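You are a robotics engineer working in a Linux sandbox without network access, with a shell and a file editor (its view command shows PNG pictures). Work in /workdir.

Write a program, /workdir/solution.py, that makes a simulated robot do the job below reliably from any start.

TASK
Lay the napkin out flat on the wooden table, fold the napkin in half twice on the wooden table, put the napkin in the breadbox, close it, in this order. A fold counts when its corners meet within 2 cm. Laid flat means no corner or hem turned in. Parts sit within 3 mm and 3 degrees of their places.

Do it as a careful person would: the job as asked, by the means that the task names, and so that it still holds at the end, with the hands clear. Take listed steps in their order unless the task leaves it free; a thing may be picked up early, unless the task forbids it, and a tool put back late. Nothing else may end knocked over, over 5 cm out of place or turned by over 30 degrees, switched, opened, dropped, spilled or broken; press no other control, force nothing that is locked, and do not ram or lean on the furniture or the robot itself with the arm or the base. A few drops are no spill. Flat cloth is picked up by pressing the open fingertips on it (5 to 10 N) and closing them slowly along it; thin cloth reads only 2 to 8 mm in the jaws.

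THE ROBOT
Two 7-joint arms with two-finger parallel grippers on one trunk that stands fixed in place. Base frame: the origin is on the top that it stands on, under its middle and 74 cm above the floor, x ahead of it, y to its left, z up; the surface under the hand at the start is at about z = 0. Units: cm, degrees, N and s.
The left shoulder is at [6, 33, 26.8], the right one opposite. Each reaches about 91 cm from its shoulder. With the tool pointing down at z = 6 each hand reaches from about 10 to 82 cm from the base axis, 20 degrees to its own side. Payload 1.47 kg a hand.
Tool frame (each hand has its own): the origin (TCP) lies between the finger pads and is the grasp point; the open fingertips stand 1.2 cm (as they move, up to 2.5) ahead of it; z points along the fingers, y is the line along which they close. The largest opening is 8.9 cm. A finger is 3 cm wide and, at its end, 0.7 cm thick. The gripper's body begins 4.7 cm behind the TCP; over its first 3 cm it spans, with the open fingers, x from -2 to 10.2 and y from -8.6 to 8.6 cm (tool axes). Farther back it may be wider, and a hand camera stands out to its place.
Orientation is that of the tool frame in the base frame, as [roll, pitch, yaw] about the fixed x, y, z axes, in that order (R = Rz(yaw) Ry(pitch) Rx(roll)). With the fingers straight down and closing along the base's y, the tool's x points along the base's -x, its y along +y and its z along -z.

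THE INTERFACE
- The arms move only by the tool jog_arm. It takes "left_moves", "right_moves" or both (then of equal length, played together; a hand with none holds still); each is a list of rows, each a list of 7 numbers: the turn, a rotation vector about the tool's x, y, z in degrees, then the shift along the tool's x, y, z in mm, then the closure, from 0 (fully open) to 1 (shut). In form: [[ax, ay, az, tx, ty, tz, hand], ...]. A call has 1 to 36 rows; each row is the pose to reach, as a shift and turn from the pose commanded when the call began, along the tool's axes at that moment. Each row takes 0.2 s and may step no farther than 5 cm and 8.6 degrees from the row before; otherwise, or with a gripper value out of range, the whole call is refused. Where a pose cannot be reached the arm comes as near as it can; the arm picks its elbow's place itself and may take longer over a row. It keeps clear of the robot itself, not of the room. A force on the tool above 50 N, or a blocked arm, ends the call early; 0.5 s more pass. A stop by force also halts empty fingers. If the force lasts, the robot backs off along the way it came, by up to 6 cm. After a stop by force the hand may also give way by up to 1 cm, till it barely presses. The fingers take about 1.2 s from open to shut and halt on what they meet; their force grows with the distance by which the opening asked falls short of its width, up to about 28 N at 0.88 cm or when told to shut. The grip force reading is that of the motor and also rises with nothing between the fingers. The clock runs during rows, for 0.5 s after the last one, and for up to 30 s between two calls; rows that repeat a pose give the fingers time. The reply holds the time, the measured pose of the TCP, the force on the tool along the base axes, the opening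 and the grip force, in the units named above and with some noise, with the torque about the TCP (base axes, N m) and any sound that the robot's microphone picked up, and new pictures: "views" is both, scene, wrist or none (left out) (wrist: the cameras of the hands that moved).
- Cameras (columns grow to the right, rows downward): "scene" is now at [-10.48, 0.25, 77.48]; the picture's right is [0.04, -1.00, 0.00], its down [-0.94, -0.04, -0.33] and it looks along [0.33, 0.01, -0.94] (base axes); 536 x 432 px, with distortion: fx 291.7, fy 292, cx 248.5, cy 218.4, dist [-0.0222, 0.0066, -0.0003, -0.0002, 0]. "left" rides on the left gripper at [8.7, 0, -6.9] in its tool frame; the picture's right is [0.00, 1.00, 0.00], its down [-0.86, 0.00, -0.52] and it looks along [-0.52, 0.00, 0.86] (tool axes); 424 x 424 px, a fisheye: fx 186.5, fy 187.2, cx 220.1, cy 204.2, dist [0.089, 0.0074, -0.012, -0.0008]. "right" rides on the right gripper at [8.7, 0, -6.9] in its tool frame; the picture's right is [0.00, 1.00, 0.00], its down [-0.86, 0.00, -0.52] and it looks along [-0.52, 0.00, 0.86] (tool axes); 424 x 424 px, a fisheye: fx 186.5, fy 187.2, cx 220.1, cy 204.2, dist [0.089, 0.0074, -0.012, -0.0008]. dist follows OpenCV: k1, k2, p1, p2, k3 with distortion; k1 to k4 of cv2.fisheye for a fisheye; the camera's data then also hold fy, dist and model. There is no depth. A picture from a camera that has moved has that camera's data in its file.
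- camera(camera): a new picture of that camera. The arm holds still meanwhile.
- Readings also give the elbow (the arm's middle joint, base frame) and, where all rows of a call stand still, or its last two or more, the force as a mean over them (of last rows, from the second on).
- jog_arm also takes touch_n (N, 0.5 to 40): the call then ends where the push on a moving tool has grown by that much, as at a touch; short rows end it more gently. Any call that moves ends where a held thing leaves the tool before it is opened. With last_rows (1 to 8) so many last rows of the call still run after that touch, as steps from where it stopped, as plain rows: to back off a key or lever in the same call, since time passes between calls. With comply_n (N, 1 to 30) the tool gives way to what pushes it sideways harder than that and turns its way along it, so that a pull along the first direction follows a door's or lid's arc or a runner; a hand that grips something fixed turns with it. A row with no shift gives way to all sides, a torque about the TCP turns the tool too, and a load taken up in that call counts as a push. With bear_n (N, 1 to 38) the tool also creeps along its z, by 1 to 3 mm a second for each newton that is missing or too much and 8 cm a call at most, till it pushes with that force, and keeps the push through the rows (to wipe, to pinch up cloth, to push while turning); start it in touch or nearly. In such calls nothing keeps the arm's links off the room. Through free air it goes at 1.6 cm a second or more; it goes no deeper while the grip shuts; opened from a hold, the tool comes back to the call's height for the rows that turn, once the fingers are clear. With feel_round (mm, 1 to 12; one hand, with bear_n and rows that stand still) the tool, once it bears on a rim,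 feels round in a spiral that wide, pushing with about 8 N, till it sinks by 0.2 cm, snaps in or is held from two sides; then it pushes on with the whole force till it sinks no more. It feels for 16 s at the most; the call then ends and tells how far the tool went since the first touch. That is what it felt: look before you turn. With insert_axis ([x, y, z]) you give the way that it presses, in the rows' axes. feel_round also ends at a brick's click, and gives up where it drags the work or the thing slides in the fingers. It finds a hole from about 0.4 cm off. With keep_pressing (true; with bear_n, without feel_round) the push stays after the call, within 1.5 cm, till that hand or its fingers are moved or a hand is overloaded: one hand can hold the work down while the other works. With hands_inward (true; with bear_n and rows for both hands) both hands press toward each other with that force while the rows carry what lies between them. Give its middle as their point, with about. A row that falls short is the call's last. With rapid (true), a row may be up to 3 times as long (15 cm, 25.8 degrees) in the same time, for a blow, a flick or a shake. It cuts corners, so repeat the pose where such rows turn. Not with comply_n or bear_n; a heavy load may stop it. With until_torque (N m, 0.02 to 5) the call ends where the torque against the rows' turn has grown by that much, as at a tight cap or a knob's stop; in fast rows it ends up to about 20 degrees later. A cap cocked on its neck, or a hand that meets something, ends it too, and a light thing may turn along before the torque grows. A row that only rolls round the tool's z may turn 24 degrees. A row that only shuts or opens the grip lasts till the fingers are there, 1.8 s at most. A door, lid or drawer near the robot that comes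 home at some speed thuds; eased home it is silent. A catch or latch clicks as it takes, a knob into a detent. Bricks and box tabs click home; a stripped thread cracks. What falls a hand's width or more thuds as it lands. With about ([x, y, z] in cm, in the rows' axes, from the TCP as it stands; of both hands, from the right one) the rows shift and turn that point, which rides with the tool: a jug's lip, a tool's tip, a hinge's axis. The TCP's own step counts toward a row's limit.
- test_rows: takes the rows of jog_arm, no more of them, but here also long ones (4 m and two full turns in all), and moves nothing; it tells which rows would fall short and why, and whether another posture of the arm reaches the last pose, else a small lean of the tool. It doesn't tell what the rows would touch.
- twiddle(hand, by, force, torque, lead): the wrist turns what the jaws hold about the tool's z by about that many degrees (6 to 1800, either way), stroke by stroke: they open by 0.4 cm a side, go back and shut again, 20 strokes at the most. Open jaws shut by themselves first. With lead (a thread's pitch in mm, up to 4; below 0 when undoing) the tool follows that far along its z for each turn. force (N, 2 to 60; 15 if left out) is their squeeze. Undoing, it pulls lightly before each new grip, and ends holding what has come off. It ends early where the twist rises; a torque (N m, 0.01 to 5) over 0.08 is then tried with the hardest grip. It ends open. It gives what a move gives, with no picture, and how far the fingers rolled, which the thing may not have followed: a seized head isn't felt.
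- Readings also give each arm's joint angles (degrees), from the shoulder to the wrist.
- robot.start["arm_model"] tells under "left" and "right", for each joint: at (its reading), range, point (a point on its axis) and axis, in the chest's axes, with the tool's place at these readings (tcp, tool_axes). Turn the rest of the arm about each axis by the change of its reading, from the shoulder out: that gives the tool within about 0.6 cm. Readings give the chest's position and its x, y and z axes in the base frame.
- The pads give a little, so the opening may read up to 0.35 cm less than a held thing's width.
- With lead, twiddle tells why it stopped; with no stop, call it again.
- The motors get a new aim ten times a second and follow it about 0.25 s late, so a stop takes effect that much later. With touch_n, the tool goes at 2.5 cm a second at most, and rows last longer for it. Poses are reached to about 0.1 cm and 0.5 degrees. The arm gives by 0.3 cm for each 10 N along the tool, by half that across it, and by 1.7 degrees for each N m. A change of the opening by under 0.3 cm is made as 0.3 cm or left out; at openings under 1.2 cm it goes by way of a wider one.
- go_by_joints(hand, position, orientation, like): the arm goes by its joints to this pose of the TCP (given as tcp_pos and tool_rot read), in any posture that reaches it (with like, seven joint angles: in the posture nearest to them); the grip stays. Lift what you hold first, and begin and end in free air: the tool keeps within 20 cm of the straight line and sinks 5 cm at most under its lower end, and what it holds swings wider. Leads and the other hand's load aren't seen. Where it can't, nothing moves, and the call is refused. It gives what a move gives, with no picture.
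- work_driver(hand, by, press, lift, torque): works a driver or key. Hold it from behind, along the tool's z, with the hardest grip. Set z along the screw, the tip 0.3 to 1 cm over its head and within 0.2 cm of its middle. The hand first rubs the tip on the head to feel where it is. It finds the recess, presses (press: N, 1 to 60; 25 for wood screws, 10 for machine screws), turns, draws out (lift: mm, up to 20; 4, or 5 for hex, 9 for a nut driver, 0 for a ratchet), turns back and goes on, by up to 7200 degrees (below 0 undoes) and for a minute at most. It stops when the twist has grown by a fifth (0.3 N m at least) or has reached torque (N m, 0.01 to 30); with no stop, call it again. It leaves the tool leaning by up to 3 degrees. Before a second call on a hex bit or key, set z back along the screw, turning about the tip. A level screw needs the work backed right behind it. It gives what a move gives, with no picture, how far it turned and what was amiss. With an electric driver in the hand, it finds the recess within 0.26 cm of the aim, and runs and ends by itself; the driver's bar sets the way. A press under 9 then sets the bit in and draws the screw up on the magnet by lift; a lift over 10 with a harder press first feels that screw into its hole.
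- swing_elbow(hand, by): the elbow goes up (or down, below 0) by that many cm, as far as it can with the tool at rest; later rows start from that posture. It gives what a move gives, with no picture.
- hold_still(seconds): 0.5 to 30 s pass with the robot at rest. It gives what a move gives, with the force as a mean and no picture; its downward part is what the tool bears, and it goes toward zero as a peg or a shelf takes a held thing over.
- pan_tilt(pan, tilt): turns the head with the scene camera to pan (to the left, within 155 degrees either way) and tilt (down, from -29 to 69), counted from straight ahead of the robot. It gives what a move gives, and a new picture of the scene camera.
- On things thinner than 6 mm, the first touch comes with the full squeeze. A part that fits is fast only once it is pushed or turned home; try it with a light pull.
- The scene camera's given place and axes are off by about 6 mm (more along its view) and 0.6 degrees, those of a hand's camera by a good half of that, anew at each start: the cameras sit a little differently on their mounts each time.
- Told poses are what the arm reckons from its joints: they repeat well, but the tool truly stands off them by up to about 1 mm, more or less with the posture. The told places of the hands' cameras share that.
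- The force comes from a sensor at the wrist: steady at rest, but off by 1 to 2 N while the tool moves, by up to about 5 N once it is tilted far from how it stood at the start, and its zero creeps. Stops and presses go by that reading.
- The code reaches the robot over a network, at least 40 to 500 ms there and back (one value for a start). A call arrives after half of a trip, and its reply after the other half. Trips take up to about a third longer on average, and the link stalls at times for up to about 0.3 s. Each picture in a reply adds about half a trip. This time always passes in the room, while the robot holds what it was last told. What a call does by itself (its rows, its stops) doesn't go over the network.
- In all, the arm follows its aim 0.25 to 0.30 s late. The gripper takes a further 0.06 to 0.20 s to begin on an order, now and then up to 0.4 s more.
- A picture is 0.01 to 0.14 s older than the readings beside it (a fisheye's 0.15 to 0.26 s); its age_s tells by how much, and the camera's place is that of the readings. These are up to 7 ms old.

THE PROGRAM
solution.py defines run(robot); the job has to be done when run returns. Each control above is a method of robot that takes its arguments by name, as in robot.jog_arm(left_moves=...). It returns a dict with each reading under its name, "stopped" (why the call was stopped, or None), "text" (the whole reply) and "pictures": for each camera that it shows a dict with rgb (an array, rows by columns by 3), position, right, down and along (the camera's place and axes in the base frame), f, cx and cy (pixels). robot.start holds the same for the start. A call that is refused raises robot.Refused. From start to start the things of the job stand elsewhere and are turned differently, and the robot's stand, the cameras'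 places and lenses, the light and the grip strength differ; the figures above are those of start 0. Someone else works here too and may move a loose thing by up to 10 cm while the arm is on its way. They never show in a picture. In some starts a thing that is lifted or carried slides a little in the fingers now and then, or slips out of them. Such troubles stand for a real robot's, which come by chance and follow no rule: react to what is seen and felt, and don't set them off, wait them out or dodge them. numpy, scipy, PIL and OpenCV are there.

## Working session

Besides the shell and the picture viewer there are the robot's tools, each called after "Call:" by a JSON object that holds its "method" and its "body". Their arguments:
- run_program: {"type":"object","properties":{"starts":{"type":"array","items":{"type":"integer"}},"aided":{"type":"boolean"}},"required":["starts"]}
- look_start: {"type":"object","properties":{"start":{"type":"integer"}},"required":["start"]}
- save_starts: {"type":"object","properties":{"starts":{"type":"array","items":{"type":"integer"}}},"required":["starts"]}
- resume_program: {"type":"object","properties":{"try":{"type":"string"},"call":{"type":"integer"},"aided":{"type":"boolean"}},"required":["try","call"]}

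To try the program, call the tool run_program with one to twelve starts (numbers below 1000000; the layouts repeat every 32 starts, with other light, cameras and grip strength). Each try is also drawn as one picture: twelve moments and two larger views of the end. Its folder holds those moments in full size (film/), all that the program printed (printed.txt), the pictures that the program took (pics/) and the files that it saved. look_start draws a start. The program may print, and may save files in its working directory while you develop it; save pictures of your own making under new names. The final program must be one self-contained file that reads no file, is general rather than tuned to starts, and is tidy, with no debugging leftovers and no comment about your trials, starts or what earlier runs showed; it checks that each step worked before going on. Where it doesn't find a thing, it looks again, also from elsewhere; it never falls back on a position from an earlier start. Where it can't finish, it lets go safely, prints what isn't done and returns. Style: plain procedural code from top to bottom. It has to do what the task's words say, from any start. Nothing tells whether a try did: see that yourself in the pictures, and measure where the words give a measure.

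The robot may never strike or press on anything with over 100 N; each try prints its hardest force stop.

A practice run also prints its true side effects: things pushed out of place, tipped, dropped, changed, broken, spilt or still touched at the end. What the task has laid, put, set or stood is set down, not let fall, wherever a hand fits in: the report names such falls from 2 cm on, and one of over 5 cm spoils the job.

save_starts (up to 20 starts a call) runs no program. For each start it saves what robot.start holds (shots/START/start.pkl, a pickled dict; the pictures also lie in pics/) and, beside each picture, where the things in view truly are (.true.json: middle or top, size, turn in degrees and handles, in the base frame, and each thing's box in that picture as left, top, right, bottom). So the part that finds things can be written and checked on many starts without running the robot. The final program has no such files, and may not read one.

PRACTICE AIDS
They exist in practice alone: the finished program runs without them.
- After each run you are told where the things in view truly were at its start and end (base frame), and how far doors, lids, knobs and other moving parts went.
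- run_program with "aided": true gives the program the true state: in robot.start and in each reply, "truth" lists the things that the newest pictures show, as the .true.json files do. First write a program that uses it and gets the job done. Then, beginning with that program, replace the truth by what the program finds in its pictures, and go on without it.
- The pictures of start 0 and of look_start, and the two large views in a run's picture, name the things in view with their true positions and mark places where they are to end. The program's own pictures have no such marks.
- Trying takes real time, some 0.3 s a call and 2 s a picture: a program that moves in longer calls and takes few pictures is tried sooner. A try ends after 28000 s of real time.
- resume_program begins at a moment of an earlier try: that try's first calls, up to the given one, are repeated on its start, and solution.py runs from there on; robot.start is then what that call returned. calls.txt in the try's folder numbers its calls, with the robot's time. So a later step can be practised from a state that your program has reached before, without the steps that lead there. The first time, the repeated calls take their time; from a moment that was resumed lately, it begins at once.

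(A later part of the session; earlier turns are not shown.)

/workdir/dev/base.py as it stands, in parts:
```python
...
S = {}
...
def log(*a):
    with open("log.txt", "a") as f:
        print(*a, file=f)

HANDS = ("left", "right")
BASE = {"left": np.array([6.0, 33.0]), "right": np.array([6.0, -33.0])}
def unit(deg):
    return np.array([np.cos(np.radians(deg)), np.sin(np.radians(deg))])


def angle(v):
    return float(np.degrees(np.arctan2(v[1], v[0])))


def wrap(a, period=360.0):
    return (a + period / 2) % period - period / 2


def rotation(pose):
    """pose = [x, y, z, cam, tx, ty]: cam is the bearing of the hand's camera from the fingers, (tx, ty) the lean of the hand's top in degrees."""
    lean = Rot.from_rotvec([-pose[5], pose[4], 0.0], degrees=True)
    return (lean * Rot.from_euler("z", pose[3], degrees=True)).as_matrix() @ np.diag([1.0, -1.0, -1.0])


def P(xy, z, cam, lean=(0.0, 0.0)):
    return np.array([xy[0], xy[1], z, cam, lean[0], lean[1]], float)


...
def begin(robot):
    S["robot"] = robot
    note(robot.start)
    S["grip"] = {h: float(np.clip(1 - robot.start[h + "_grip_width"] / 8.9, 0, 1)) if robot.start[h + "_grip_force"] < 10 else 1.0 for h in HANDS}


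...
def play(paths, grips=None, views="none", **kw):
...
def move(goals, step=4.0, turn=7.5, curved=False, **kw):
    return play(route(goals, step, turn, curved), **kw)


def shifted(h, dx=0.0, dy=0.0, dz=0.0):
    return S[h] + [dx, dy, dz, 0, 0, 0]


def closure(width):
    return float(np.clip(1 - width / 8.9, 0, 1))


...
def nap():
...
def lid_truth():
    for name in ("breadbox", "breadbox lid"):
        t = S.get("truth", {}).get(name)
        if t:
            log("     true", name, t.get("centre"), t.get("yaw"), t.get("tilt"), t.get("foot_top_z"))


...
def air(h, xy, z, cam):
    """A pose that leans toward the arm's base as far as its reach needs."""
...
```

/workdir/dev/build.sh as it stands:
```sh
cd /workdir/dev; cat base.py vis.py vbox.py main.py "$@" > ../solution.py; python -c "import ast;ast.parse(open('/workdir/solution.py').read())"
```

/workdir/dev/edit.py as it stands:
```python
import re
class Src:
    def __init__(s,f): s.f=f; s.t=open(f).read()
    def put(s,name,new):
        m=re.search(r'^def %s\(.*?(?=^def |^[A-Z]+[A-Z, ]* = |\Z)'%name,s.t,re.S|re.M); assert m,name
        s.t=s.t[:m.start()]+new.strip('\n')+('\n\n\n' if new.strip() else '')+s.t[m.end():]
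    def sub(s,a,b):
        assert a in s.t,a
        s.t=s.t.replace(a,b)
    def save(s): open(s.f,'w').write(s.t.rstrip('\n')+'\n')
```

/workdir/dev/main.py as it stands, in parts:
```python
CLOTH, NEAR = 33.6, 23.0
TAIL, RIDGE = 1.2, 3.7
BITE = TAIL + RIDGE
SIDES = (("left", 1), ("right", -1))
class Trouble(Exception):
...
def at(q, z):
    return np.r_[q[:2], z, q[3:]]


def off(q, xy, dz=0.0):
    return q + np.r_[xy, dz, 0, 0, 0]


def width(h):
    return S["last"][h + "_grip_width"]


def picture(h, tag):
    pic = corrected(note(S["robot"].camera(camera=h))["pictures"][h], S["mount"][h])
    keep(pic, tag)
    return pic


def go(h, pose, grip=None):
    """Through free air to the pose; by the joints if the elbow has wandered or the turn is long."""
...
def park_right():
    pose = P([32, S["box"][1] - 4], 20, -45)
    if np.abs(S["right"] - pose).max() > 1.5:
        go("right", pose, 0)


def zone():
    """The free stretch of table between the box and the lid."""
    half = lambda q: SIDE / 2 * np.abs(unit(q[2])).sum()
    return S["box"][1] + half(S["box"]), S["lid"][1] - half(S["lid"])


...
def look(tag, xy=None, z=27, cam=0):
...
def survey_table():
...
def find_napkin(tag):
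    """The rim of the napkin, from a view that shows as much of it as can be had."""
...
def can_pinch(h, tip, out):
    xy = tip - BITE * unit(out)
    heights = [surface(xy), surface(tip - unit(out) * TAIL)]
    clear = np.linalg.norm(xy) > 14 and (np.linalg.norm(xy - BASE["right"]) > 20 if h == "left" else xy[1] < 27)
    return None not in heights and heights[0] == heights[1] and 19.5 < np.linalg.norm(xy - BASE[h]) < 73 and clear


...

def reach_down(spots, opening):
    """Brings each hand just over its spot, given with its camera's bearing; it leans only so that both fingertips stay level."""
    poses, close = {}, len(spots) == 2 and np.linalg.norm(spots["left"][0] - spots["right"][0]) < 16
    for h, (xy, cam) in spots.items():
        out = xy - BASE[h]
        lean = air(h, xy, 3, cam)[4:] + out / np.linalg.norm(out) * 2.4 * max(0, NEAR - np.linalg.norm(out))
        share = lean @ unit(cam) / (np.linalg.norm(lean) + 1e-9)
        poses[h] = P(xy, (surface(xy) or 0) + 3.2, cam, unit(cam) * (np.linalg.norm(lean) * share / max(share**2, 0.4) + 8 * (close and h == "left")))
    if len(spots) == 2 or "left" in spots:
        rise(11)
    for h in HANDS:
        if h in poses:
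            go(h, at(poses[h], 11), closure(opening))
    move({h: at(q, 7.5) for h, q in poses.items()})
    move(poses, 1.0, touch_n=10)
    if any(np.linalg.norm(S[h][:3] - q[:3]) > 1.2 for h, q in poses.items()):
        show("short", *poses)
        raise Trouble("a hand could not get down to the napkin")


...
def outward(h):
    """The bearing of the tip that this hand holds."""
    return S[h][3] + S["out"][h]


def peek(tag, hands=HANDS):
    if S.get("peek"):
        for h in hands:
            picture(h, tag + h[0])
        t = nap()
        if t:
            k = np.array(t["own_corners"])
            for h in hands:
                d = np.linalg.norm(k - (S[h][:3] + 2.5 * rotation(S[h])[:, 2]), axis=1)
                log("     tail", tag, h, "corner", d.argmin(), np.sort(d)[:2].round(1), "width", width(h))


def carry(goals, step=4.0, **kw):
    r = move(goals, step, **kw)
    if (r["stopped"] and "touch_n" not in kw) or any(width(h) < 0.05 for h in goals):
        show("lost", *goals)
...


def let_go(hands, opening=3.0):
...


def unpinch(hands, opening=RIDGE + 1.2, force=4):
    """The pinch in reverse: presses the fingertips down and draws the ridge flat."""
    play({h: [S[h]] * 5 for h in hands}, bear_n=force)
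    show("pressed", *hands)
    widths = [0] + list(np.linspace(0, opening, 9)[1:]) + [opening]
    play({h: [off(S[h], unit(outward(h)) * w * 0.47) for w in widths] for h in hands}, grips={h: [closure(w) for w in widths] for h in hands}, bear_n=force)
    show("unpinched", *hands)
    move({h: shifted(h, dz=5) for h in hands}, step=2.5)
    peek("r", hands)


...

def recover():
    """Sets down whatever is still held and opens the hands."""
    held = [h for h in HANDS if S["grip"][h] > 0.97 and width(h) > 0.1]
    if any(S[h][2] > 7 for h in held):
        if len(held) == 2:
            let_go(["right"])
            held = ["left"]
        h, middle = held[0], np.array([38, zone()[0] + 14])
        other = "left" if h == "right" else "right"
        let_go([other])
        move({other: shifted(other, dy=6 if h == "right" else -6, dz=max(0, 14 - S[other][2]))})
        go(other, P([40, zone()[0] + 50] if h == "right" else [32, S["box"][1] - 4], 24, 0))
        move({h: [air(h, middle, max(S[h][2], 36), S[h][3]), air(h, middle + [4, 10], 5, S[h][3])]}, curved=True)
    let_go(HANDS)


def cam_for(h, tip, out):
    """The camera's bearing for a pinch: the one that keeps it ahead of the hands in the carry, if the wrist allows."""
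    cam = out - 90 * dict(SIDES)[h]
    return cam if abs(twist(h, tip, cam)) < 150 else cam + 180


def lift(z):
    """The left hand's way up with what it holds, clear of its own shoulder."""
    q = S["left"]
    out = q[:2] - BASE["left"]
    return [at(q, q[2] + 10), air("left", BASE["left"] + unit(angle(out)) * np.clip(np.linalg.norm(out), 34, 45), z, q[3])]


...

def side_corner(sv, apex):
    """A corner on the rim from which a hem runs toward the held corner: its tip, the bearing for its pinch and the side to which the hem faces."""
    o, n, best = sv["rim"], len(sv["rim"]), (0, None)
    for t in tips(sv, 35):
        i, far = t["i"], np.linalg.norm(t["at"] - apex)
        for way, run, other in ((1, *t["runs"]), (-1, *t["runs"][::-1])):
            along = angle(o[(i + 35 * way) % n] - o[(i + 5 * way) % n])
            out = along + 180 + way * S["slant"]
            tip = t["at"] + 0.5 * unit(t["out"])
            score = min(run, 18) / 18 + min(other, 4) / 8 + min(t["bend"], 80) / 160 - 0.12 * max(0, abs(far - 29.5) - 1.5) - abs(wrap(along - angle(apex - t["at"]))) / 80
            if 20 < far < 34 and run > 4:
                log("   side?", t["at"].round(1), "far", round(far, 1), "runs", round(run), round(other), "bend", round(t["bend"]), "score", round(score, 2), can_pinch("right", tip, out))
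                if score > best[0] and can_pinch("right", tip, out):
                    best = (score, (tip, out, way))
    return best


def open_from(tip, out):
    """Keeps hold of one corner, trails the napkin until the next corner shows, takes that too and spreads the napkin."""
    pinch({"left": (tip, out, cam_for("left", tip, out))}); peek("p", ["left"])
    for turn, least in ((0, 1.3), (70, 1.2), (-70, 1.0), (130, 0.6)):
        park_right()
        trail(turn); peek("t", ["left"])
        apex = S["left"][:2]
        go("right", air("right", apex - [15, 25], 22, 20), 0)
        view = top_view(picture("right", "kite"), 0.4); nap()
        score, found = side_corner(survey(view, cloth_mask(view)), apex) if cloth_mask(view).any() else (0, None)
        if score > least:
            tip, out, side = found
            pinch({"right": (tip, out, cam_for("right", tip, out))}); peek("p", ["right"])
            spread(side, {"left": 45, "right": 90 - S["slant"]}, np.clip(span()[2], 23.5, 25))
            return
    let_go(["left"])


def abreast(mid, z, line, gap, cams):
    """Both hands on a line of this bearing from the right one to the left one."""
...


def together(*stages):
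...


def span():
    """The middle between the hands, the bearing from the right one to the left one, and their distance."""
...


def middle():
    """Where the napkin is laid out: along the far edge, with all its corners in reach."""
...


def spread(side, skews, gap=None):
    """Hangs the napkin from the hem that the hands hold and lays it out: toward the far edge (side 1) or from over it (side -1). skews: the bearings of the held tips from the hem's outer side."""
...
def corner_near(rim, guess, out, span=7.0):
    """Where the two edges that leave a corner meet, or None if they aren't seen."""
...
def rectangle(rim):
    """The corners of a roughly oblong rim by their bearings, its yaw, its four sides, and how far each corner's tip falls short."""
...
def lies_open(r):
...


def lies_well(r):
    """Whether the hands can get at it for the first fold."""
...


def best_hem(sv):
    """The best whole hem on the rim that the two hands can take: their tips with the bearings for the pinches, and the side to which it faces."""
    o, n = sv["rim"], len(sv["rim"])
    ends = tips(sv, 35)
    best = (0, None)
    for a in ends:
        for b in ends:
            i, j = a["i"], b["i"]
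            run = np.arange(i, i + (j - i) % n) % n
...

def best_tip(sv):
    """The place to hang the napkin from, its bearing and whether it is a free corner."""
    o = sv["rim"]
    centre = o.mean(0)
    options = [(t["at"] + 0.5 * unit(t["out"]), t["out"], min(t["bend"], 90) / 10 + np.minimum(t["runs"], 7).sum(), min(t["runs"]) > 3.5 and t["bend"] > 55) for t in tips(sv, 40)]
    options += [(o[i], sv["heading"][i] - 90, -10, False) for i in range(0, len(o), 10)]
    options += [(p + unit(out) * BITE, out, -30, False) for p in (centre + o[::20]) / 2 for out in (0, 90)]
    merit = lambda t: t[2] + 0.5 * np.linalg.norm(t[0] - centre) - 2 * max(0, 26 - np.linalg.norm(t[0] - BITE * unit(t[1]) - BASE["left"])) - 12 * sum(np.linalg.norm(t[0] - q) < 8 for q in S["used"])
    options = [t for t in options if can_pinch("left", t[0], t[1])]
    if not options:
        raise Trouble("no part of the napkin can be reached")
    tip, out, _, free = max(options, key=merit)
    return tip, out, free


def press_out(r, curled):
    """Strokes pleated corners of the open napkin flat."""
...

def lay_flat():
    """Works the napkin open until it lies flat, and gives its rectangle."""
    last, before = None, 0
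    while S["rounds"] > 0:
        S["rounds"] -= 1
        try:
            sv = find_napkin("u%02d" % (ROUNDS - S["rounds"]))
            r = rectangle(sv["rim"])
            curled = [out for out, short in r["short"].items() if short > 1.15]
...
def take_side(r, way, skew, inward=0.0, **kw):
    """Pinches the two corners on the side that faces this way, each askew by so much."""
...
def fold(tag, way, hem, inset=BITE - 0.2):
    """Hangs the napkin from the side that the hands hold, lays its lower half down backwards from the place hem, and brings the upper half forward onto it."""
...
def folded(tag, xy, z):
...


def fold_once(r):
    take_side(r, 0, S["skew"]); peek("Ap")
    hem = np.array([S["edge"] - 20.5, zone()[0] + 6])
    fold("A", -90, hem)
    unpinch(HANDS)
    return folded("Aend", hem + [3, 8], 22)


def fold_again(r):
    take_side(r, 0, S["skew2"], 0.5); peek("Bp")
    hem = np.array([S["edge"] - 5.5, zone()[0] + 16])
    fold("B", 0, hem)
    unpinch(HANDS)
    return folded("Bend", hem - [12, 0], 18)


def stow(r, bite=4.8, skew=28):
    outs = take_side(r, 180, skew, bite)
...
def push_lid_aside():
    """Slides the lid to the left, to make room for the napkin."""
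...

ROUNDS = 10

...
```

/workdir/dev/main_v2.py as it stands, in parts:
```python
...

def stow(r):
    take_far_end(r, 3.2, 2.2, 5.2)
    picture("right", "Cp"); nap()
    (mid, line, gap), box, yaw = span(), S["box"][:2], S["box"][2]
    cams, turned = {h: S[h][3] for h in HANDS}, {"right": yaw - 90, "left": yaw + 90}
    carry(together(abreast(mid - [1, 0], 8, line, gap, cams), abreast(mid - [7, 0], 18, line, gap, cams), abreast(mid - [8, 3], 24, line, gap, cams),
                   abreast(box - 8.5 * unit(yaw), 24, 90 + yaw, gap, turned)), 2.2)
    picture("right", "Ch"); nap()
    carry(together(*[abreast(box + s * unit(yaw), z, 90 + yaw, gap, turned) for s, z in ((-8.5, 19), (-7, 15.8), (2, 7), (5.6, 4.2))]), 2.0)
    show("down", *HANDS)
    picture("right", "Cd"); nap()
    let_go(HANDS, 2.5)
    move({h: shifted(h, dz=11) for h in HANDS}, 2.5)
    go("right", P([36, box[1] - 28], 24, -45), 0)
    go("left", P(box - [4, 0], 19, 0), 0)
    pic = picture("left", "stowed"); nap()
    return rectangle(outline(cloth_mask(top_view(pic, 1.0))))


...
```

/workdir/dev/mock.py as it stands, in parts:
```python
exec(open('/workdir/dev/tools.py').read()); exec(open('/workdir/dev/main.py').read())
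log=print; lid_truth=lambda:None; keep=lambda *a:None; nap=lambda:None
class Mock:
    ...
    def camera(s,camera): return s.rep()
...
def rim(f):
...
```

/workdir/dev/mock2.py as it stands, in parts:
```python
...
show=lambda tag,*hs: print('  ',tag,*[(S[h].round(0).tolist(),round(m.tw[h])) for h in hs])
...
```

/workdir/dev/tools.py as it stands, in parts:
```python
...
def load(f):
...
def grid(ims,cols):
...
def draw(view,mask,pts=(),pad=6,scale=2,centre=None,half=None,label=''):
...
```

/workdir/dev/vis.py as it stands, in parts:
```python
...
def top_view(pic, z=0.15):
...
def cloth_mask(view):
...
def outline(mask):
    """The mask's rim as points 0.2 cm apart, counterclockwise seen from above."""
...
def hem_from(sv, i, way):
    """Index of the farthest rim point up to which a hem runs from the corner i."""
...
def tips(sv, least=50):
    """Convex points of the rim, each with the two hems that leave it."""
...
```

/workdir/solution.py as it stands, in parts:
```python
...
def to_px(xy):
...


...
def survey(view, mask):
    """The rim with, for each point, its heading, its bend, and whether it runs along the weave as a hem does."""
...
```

```bash
cd /workdir/dev && python - <<'E'
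from edit import Src
s=Src('main.py')
s.put('pinch','''def press(hands, force, half):
    """Presses the fingertips down, half apart from the middle, and rolls each hand until both of its fingers bear."""
    rest, roll = S["last"], dict.fromkeys(hands, 0.0)
    for rows in (6, 3, 3):
        r = play({h: [S[h] + np.r_[0, 0, 0, 0, roll[h] * unit(S[h][3] + 90)]] * rows for h in hands}, bear_n=force)
        for h in hands:
            f, m = (np.subtract(r[h + key], rest[h + key]) for key in ("_force", "_moment"))
            share = (100 * np.array([-m[1], m[0]]) - 2.3 * f[:2]) @ unit(S[h][3] + 90) / max(f[2], 3) / half
            roll[h] = -0.6 * np.clip(share, -1, 1)
            log("     press", h, f.round(1), "share", round(share, 2), "z", S[h][2].round(2))
        if max(map(abs, roll.values())) < 0.25:
            break


def pinch(tips, ridge=RIDGE, tail=TAIL, force=8, step=0.0):
    """tips: for each hand, a tip of the cloth, the bearing in which it points, and the bearing of the hand's camera. The outer finger presses on the tip and draws it to the inner one."""
    reach_down({h: (xy - unit(out) * (tail + ridge / 2), cam) for h, (xy, out, cam) in tips.items()}, ridge, {h: unit(tips[h][1]) * np.degrees(step / ridge) for h in tips})
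    press(tips, force, ridge / 2 + 0.35)
    widths = list(np.linspace(ridge, 0, 9)[1:]) + [0]
    play({h: [off(S[h], -unit(tips[h][1]) * (ridge - w) * 0.45) for w in widths] for h in tips}, grips={h: [closure(w) for w in widths] for h in tips}, bear_n=force)
    show("pinch", *tips)
    S["out"].update({h: tips[h][1] - S[h][3] for h in tips})
    if any(width(h) < 0.1 for h in tips):
        nap()
        raise Trouble("a pinch came up empty")
''')
s.sub('def reach_down(spots, opening):','def reach_down(spots, opening, rolls=None):')
s.sub('''8 * (close and h == "left")))''','''8 * (close and h == "left")) + (rolls[h] if rolls else 0))''')
s.put('smooth','')
s.put('trail','')
s.put('side_corner','')
s.put('open_from','')
s.put('recover','''def recover():
    """Sets down whatever is still held and opens the hands."""
    held = [h for h in HANDS if S["grip"][h] > 0.97 and width(h) > 0.1]
    if any(S[h][2] > 7 for h in held):
        h = held[0]
        let_go([other for other in HANDS if other != h])
        if h == "left":
            move({"right": shifted("right", dy=-8, dz=max(0, 14 - S["right"][2]))})
            park_right()
            draw_in()
        else:
            move({"left": shifted("left", dy=8, dz=max(0, 14 - S["left"][2]))})
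            go("left", P([42, zone()[0] + 52], 24, 0))
            y, cam = zone()[0] + 14, S[h][3]
            move({h: [air(h, [S["edge"] + dx, y], z, cam) for dx, z in ((-14, 42), (3, 38), (3, 26), (-8, 15), (-36, 4.5))]})
    elif held and max(S[h][2] for h in held) < 3.6:
        unpinch(held)
    let_go(HANDS)
''')
s.put('drape','''def draw_in():
    """Hangs what the left hand holds over the table's far edge and draws it in, so that its lowest corner comes to lie free."""
    h, y0 = "left", zone()[0]
    start, end = np.array([S["edge"] + 4, y0 + 36]), np.array([S["edge"] - 37, y0 + 5.5])
    carry({h: lift(47) + [air(h, start, 45, 10)]}, 4.5, curved=True)
    carry({h: [air(h, start + (end - start) * t, z, 10 - 50 * t) for t, z in ((0, 28), (0.25, 17), (0.6, 9), (1, 4.5))]}, 4)
    S["used"] = S["used"][:1] + [end]


def drape(tip, out):
    pinch({"left": (tip, out, cam_for("left", tip, out))}, 4.6); peek("p", ["left"])
    S["used"] = [tip]
    draw_in()
    let_go(["left"])
''')
s.sub('''return [at(q, q[2] + 10), air("left"''','''return [at(q, min(q[2] + 10, z)), air("left"''')
s.put('spread','''def spread(side, skews, widest=0.0):
    """Hangs the napkin between the hands, draws it taut up to the widest gap, and lays it out: toward the far edge (side 1) or from over it (side -1). skews: the bearings of the held tips from the held edge's outer side."""
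    mid, line, gap = span()
    turns = {h: wrap(90 - 90 * side + side * s * skews[h] - outward(h)) for h, s in SIDES}
    cams = {h: S[h][3] for h in HANDS}
    stage = lambda xy, z, t, slack=0.4: abreast(np.array(xy), z, line + (90 - line) * t, gap - slack, {h: cams[h] + turns[h] * t for h in HANDS})
    centre = middle()
    centre[1] = max(centre[1], zone()[0] + 5 + max(gap, widest) / 2)
    first = mid + 10 * side * unit(line + 90)
    first[0] = np.clip(first[0], 28, 46)
    high = np.array([S["edge"] - (24 if side > 0 else 12), centre[1]])
    carry(together(stage(mid, 7, 0), stage(first, 23, 0.5), stage(high, 35, 1)), 3)
    if widest > gap + 1:
        r = move(stage(high, 35, 1, gap - widest), 0.25, touch_n=2.5)
        log("   stretch", round(gap, 1), "to", round(span()[2], 1), "of", round(widest, 1), bool(r["stopped"])); show("taut", *HANDS)
        gap = span()[2] - 0.6 * bool(r["stopped"])
    end = centre + [side * (CLOTH / 2 - BITE * unit(np.mean(list(skews.values())))[0]), max(0, 13 - gap / 2)]
    hang = np.array([max(21.5, end[0] - 32) if side > 0 else S["edge"] + 3, end[1]])
    carry(together(stage(hang, 36, 1), stage(hang, 36, 1)), 3)
    show("hang", *HANDS); nap()
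    path = ((0, 34.5), (0.08, 32.5), (0.22, 29.5), (0.53, 20), (0.84, 9)) if side > 0 else ((0, 25), (0.22, 17), (0.7, 8))
    carry(together(*[stage(hang + (end - hang) * t, z, 1) for t, z in path], stage(end - [side * 1.3, 0], 5, 1, 0.2), stage(end, 3.4, 1, 0), stage(end, 3.4, 1, 0)), 3)
    show("down", *HANDS); peek("d", ["left"])
    unpinch(HANDS)
''')
s.put('unpinch','''def unpinch(hands, opening=RIDGE + 1.2, force=4):
    """The pinch in reverse: presses the fingertips down and draws the ridge flat."""
    play({h: [S[h]] * 5 for h in hands}, bear_n=force)
    widths = [0] + list(np.linspace(0, opening, 9)[1:]) + [opening]
    play({h: [off(S[h], unit(outward(h)) * w * 0.47) for w in widths] for h in hands}, grips={h: [closure(w) for w in widths] for h in hands}, bear_n=force)
    show("unpinched", *hands)
    move({h: shifted(h, dz=9) for h in hands}, step=2.5)
''')
s.put('peek','''def peek(tag, hands=HANDS):
    if S.get("peek"):
        for h in hands:
            picture(h, tag + h[0])
        t = nap()
        if t:
            k = np.array(t["own_corners"])
            for h in HANDS:
                if S["grip"][h] > 0.97:
                    d = np.linalg.norm(k - (S[h][:3] + 2.5 * rotation(S[h])[:, 2]), axis=1)
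                    log("     tail", tag, h, "corner", d.argmin(), np.sort(d)[:2].round(1), "width", width(h))
''')
s.put('best_hem','''def assign(a, b):
    """The ways in which the two hands can take these two tips, each with the side to which the edge from a to b then faces."""
    for (right, left), side in (((a, b), 1), ((b, a), -1)):
        line = angle(left[0] - right[0])
        if -20 < line < 160 and can_pinch("right", *right) and can_pinch("left", *left):
            yield {"right": right, "left": left}, side, abs(line - 90)


def best_hem(sv):
    """The best hem on the rim that the two hands can take: its score, their tips with the bearings for the pinches, the side to which it faces, and its length."""
    o, n = sv["rim"], len(sv["rim"])
    ends = tips(sv, 35)
    best = (0, None, 0, 0)
    for a in ends:
        for b in ends:
            i, j = a["i"], b["i"]
            run = np.arange(i, i + (j - i) % n) % n
            length, chord = 0.2 * len(run), np.linalg.norm(o[j] - o[i])
            if not 23 < chord < 35.5 or length > min(chord / 0.86, 38):
                continue
            share = sv["hem"][run[10:-10]].mean()
            score, grips = share - 0.04 * abs(chord - 33), []
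            for t, way in ((a, 1), (b, -1)):
                along = angle(o[(t["i"] + 40 * way) % n] - o[(t["i"] + 8 * way) % n])
                diagonal = along + 180 + way * 45
                tip = corner_near(o, t["at"] + 0.5 * unit(diagonal), diagonal)
                short = 2.0 if tip is None else (tip - t["at"]) @ unit(diagonal)
                square = abs(short - 0.5) < 0.6 and t["bend"] < 105
                score += min(t["runs"][way > 0], 8) / 60 - 0.1 * np.clip(short - 0.8, 0, 1.5)
                grips.append((tip, along + 180 + way * (90 - S["skew"])) if square else (t["at"] - 0.3 * unit(t["out"]), t["out"]))
            log("   hem?", o[i].round(1), o[j].round(1), round(chord, 1), round(share, 2), round(score, 2))
            for pair, side, turn in assign(*grips):
                merit = score - 0.0007 * turn - 0.1 * (side == S.get("side"))
                if share > 0.6 and merit > best[0]:
                    best = (merit, pair, side, chord)
    return best


def long_way(sv):
    """The two ends of a napkin that lies drawn out along its diagonal, one of them a little way along a hem, so that the two flaps between them are unlike."""
    o, n = sv["rim"], len(sv["rim"])
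    far = np.linalg.norm(o[::3, None] - o[::3], axis=2)
    if far.max() < 36:
        return None
    ends = [3 * i for i in np.unravel_index(far.argmax(), far.shape)]
    options = []
    for i, j in (ends, ends[::-1]):
        for way in (1, -1):
            run = min((hem_from(sv, j, way) - j) * way % n, 45)
            k = (j + way * run) % n
            axis = angle(o[k] - o[i])
            out = axis if run < 25 else axis + wrap(sv["heading"][(k - 8 * way) % n] - 90 - axis) * 0.7
            for pair, _, _ in assign((o[i] + 0.3 * unit(axis), axis + 180), (o[k] - 0.3 * unit(out), out)):
                options.append((run + 15 * (np.linalg.norm(o[j] - S["used"][-1]) > 15), pair))
    return max(options, key=lambda t: t[0])[1] if options else None
''')
s.put('lay_flat','''def take(pair):
    pinch({h: (*grip, cam_for(h, *grip)) for h, grip in pair.items()}); peek("p", ["left"])


def lay_flat():
    """Works the napkin open until it lies flat, and gives its rectangle."""
    last, before = None, 0
    while S["rounds"] > 0 and time.time() - S["t0"] < S["real"]:
        S["rounds"] -= 1
        try:
            if zone()[1] < middle()[1] + 20 and (last or zone()[1] - zone()[0] < 46):
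                push_lid_aside()
            sv = find_napkin("u%02d" % (ROUNDS - S["rounds"]))
            r = rectangle(sv["rim"])
            curled = [out for out, short in r["short"].items() if short > 1.15]
            if lies_open(r) and lies_well(r) and not curled and r["dent"] < 1.2:
                return r
            merit, hem, side, chord = best_hem(sv)
            ends = long_way(sv) if last == "drape" else None
            if lies_open(r) and lies_well(r) and curled and last != "press":
                log("-> press", curled)
                last = "press"
                press_out(r, curled)
            elif hem and r["area"] > 380 and merit > (0.8 if ends else 0.5) and (last != "spread" or r["area"] > min(before + 40, 950)):
                log("-> spread", round(merit, 2), side, hem)
                last, before, S["side"] = "spread", r["area"], side
                take(hem)
                spread(side, dict.fromkeys(HANDS, S["skew"]), (chord < 32) * (CLOTH - 2 * BITE * unit(S["skew"])[1]))
            elif ends:
                log("-> long way", ends)
                last, S["side"] = "long", 0
                take(ends)
                spread(-1, dict.fromkeys(HANDS, 90))
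            else:
                tip, out = best_tip(sv)
                log("-> drape", tip.round(1), round(out))
                last = "drape"
                drape(tip, out)
        except Trouble as e:
            log("   TROUBLE:", e)
            before = 0
            try:
                recover()
            except Trouble:
                let_go(HANDS)
    raise Trouble("the napkin would not lie flat")
''')
s.put('best_tip','''def best_tip(sv):
    """The place to hang the napkin from, a free corner if there is one, and its bearing."""
    o = sv["rim"]
    centre = o.mean(0)
    options = [(t["at"], t["out"], min(t["bend"], 90) / 10 + np.minimum(t["runs"], 7).sum()) for t in tips(sv, 40)]
    options += [(o[i], sv["heading"][i] - 90, -10) for i in range(0, len(o), 10)]
    options += [(p + unit(out) * BITE, out, -30) for p in (centre + o[::20]) / 2 for out in (0, 90)]
    merit = lambda t: t[2] + 0.5 * np.linalg.norm(t[0] - centre) - 2 * max(0, 26 - np.linalg.norm(t[0] - BITE * unit(t[1]) - BASE["left"])) - 12 * sum(np.linalg.norm(t[0] - q) < 8 for q in S["used"])
    options = [t for t in options if can_pinch("left", t[0], t[1])]
    if not options:
        raise Trouble("no part of the napkin can be reached")
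    return max(options, key=merit)[:2]
''')
s.put('fold_once','''def fold_once(r):
    take_side(r, 0, S["skew"]); peek("Ap")
    hem = np.array([S["edge"] - 20.5, zone()[0] + 6])
    fold("A", -90, hem)
    unpinch(HANDS)
    return folded("Aend", hem + [3, 8], 22)
''')
s.put('fold_again','''def fold_again(r):
    ridge, tail, inset = ((3.6, -0.5, 1.4), (3.2, 0.8, 2.6))[S["mode2"]]
    take_side(r, 0, 10, 1.2, ridge=ridge, tail=tail, step=0.2 * (tail < 0)); peek("Bp")
    hem = np.array([S["edge"] - 5.5, zone()[0] + 16])
    fold("B", 0, hem, inset)
    let_go(HANDS, 2.5); peek("Bo")
    move({h: shifted(h, dz=9) for h in HANDS}, 2.5)
    return folded("Bend", hem - [12, 0], 18)
''')
s.put('stow','''def stow(r):
    """Takes the folded napkin by the middle of its last fold and draws it into the box over the far rim."""
    h, box, ahead = "right", S["box"][:2], unit(S["box"][2])
    tip, out = (r["corners"][135] + r["corners"][-135]) / 2, 180 + r["yaw"]
    move({"left": P([40, zone()[0] + 40], 22, 0)})
    pinch({h: (tip, out, out + 90)}, 4.4, -0.6, step=0.4); peek("Cp", [h])
    q, cam = S[h], S["box"][2] - 90
    carry({h: [off(q, [1, 0], 5), off(q, [7, 0], 14), off(q, [10, -3], 20), air(h, box + 14.5 * ahead, 23, cam)]}, 2.5); peek("Ch", [h])
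    carry({h: [air(h, box + s * ahead, z, cam) for s, z in ((14.5, 19), (12, 15), (6, 11.5), (-1, 7.5), (-6, 4.4), (-6, 4.4))]}, 2)
    show("down", h); peek("Cd", [h])
    let_go([h], 3.5)
    move({h: shifted(h, dz=12)}, 2.5)
    go(h, P([36, box[1] - 24], 24, -45), 0)
    go("left", P(box - [4, 0], 19, 0), 0)
    pic = picture("left", "stowed"); nap(); lid_truth()
    return rectangle(outline(cloth_mask(top_view(pic, 1.0))))
''')
s.put('run','''def pairs():
    k = np.array(S["truth"]["napkin"]["own_corners"])
    return np.sort(np.linalg.norm(k[:, None] - k, axis=2)[np.triu_indices(4, 1)])


def run(robot):
    begin(robot)
    k = int(abs(robot.start["left_tcp_pos"][0] * 100 + robot.start["right_tcp_pos"][1] * 100))
    S.update(rounds=ROUNDS, real=1500, t0=time.time(), used=[], peek=True, out={}, skew=(45, 62)[k % 2], mode2=k // 2 % 2)
    log("variant", S["skew"], S["mode2"])
    if not survey_table():
        print("not found")
        return
    while S["rounds"] > 0 and time.time() - S["t0"] < S["real"]:
        try:
            r = fold_once(lay_flat())
            if pairs()[1] > 3:
                continue
            r = fold_again(r)
            if pairs()[5] < 6:
                stow(r)
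            return
        except Trouble as e:
            log("   TROUBLE:", e)
            recover()
            look("last")
''')
s.sub('ROUNDS = 10','ROUNDS = 12')
s.save()
E
sh build.sh; sed -n 1,80p mock2.py
```

```text
src=open('/workdir/dev/mock.py').read().split("S['rounds'],S['used']")[0].replace("r<23 or r>77","r<19 or r>75")
exec(src)
S.update(mount={h:np.zeros(3) for h in HANDS},rounds=7,used=[],out={})
def table(xe,by,ly=68):
    S.update(edge=xe,box=np.array([xe-16,by,0.]),lid=np.array([xe-15,ly,0.])); print('=======',xe,by,middle())
def square(c,yaw=0,a=16.8,b=16.8):
    R=np.array([unit(yaw),unit(yaw+90)]).T
    return {'corners':{o:np.array(c)+R@(np.sign(unit(o))*[a,b]) for o in (45,135,-135,-45)},'yaw':yaw,'short':{o:0.4 for o in (45,135,-135,-45)}}
show=lambda tag,*hs: print('  ',tag,*[(S[h].round(0).tolist(),round(m.tw[h])) for h in hs])
find_again=lambda tag,t,o:t
folded=lambda *a:(rise(),park_right())
if __name__=='__main__':
  for xe,by in ((54.3,-14),(59.3,-9)):
    table(xe,by)
    for way,sk in ((0,{"left": 68, "right": 45}),(180,{"left": 45, "right": 68})):
        take_side(square(middle()),way,sk); spread(sk); unpinch(HANDS)
    fold_once(square(middle()))
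    fold_again(square([xe-21,by+12+15.4],0,16.8,8.4))
```

```bash
cd /workdir/dev && cat mock.py | head -60; cat > pol.py <<'E'
import sys,pickle,glob
src=open('/workdir/solution.py').read()
exec(open('/workdir/dev/tools.py').read()); exec(src)
log=lambda *a:None
S.update(skew=45,used=[np.array([20,3.])])
out,cols=sys.argv[1],int(sys.argv[2]); ims=[]
for f in sys.argv[3:]:
    d=pickle.load(open(f,'rb')); S.update(d['S']); S['lid']=np.array([40,70,0.])
    v=top_view(d['pic'],0.4); m=cloth_mask(v); sv=survey(v,m); o=sv['rim']
    pts=[(k[:2],str(i),(0,0,255)) for i,k in enumerate(d['truth']['napkin']['own_corners'])] if d['truth'] else []
    merit,hem,side,chord=best_hem(sv); ends=long_way(sv); tip=best_tip(sv)
    arrows=[(tip,'T',(255,255,0))]
    if hem: arrows+=[(g,h[0].upper(),(0,255,0)) for h,g in hem.items()]
    if ends: arrows+=[(g,h[0],(255,0,255)) for h,g in ends.items()]
    c=(o.max(0)+o.min(0))/2; half=24; sc=1.25
    im=draw(v,m*0,pts,centre=c,half=half,scale=sc,label=f"{f.split('start')[-1].replace('.pkl','')} m{merit:.2f} a{cv2.contourArea(o.astype(np.float32)):.0f}")
    a=to_px(c+half).astype(int).clip(0); px=lambda p:tuple(((to_px(p)-a+0.5)*sc-0.5).round().astype(int).tolist())
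    for (p,ou),t,col in arrows:
        cv2.line(im,px(p-TAIL*unit(ou)),px(p-BITE*unit(ou)),col,2); cv2.putText(im,t,px(p+2*unit(ou)),0,0.5,col,1)
    ims.append(im)
save(out,grid(ims,cols))
E
cd /workdir; python dev/pol.py /tmp/p.png 6 $(ls runs/034_start*/k*_u*.pkl | grep -v "start17/k1[59]\|start8/k1\|start9/k1[34]\|start2/k0[39]")
```

```text
exec(open('/workdir/dev/tools.py').read()); exec(open('/workdir/dev/main.py').read())
log=print; lid_truth=lambda:None; keep=lambda *a:None; nap=lambda:None
class Mock:
    class Refused(Exception): pass
    def __init__(s):
        s.p={'left':np.array([34.3,43.6,34.]),'right':np.array([38.5,7,33.])}; s.R={h:np.diag([-1.,1,-1]) for h in HANDS}; s.w={h:8.88 for h in HANDS}; s.t=0
        s.tw={h:twist(h,s.p[h],179.9) for h in HANDS}; s.pic=None; s.start=s.rep()
    def rep(s):
        r={'time_s':round(s.t,1),'stopped':None,'text':'','pictures':{h:s.pic for h in HANDS}}
        for h in HANDS:
            r[h+'_tcp_pos']=s.p[h].tolist(); r[h+'_tool_rot']=Rot.from_matrix(s.R[h]).as_euler('xyz',degrees=True).tolist(); r[h+'_grip_width']=max(s.w[h],0.2); r[h+'_grip_force']=0; r[h+'_force']=[0,0,0]
            r[h+'_joint angles']=[0,0,0,0,0,0,s.tw[h]*(1 if h=='left' else -1)]
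        return r
    def track(s,h):
        s.tw[h]+=wrap(twist(h,s.p[h],angle(s.R[h][:2,0]))-s.tw[h])
        if abs(s.tw[h])>165: print('  !!twist',h,round(s.tw[h]),s.p[h].round(1))
        r=np.linalg.norm(s.p[h][:2]-BASE[h])
        if r<23 or r>77: print('  !!radius',h,r.round(1),s.p[h].round(1))
    def jog_arm(s,left_moves=None,right_moves=None,**kw):
        for h,rows in (('left',left_moves),('right',right_moves)):
            if rows is None: continue
            assert len(rows)<=36
            if len(rows)==36: print('  (36 rows)')
            p0,R0=s.p[h].copy(),s.R[h].copy()
            for r in rows:
                p=p0+R0@np.array(r[3:6])/10; R=R0@Rot.from_rotvec(r[:3],degrees=True).as_matrix()
                assert np.linalg.norm(p-s.p[h])<=5 and np.degrees(Rot.from_matrix(s.R[h].T@R).magnitude())<=8.6,(h,p,s.p[h],np.degrees(Rot.from_matrix(s.R[h].T@R).magnitude()))
                assert 0<=r[6]<=1
                s.p[h],s.R[h],s.w[h]=p,R,8.88*(1-r[6]); s.track(h)
            n=len(rows)
        s.t+=0.2*n+0.7
        return s.rep()
    def go_by_joints(s,hand,position,orientation,like):
        s.p[hand]=np.array(position); s.R[hand]=Rot.from_euler('xyz',orientation,degrees=True).as_matrix(); s.tw[hand]=twist(hand,s.p[hand],angle(s.R[hand][:2,0])); s.t+=3
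        return s.rep()
    def camera(s,camera): return s.rep()
    def hold_still(s,seconds): return s.rep()
m=Mock(); begin(m)
L=lambda f: pickle.load(open(sorted(glob.glob('/workdir/runs/'+f))[0],'rb'))
m.pic=L('014_start0/k*_zone.pkl')['pic']; S['box']=np.array([38.3,-14,0])
S['rounds'],S['used']=7,[]
print(survey_table())
def rim(f):
    d=L(f); m.pic=d['pic']; tr=d['truth']
    S['box']=np.r_[tr['breadbox']['centre'][:2],0]; S['lid']=np.r_[tr['breadbox lid']['centre'][:2],0]; S['edge']=S['box'][0]+16
    print('=====',f,S['box'],S['lid'])
    return find_napkin('x')
if __name__=='__main__':
    for s in (0,1,5,8):
        sv=rim(f'006_start{s}/k*_heap.pkl'); t=best_tip(sv); print(t); drape(*t)
    sv=rim('006_start8/k*_laid1.pkl'); t=best_tip(sv); print(t); drape(*t)
    for f in ('006_start8/k*_flat.pkl','006_start5/k*_flat.pkl','006_start18/k*_flat.pkl','010_start8/k*_Bflat.pkl'):
        sv=rim(f); spread(*best_hem(sv))
    r=rectangle(rim('011_start8/k*_Aflat.pkl')['rim']); m.pic=L('012_start8/k*_Bflat.pkl')['pic']
    press_out(r,[-135,45]); r=fold_once(r); r=fold_again(r); r['corners']={45:np.array([45,25.]),135:np.array([28.5,25]),-135:np.array([28.5,8.]),-45:np.array([45,8.])}; stow(r)
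```

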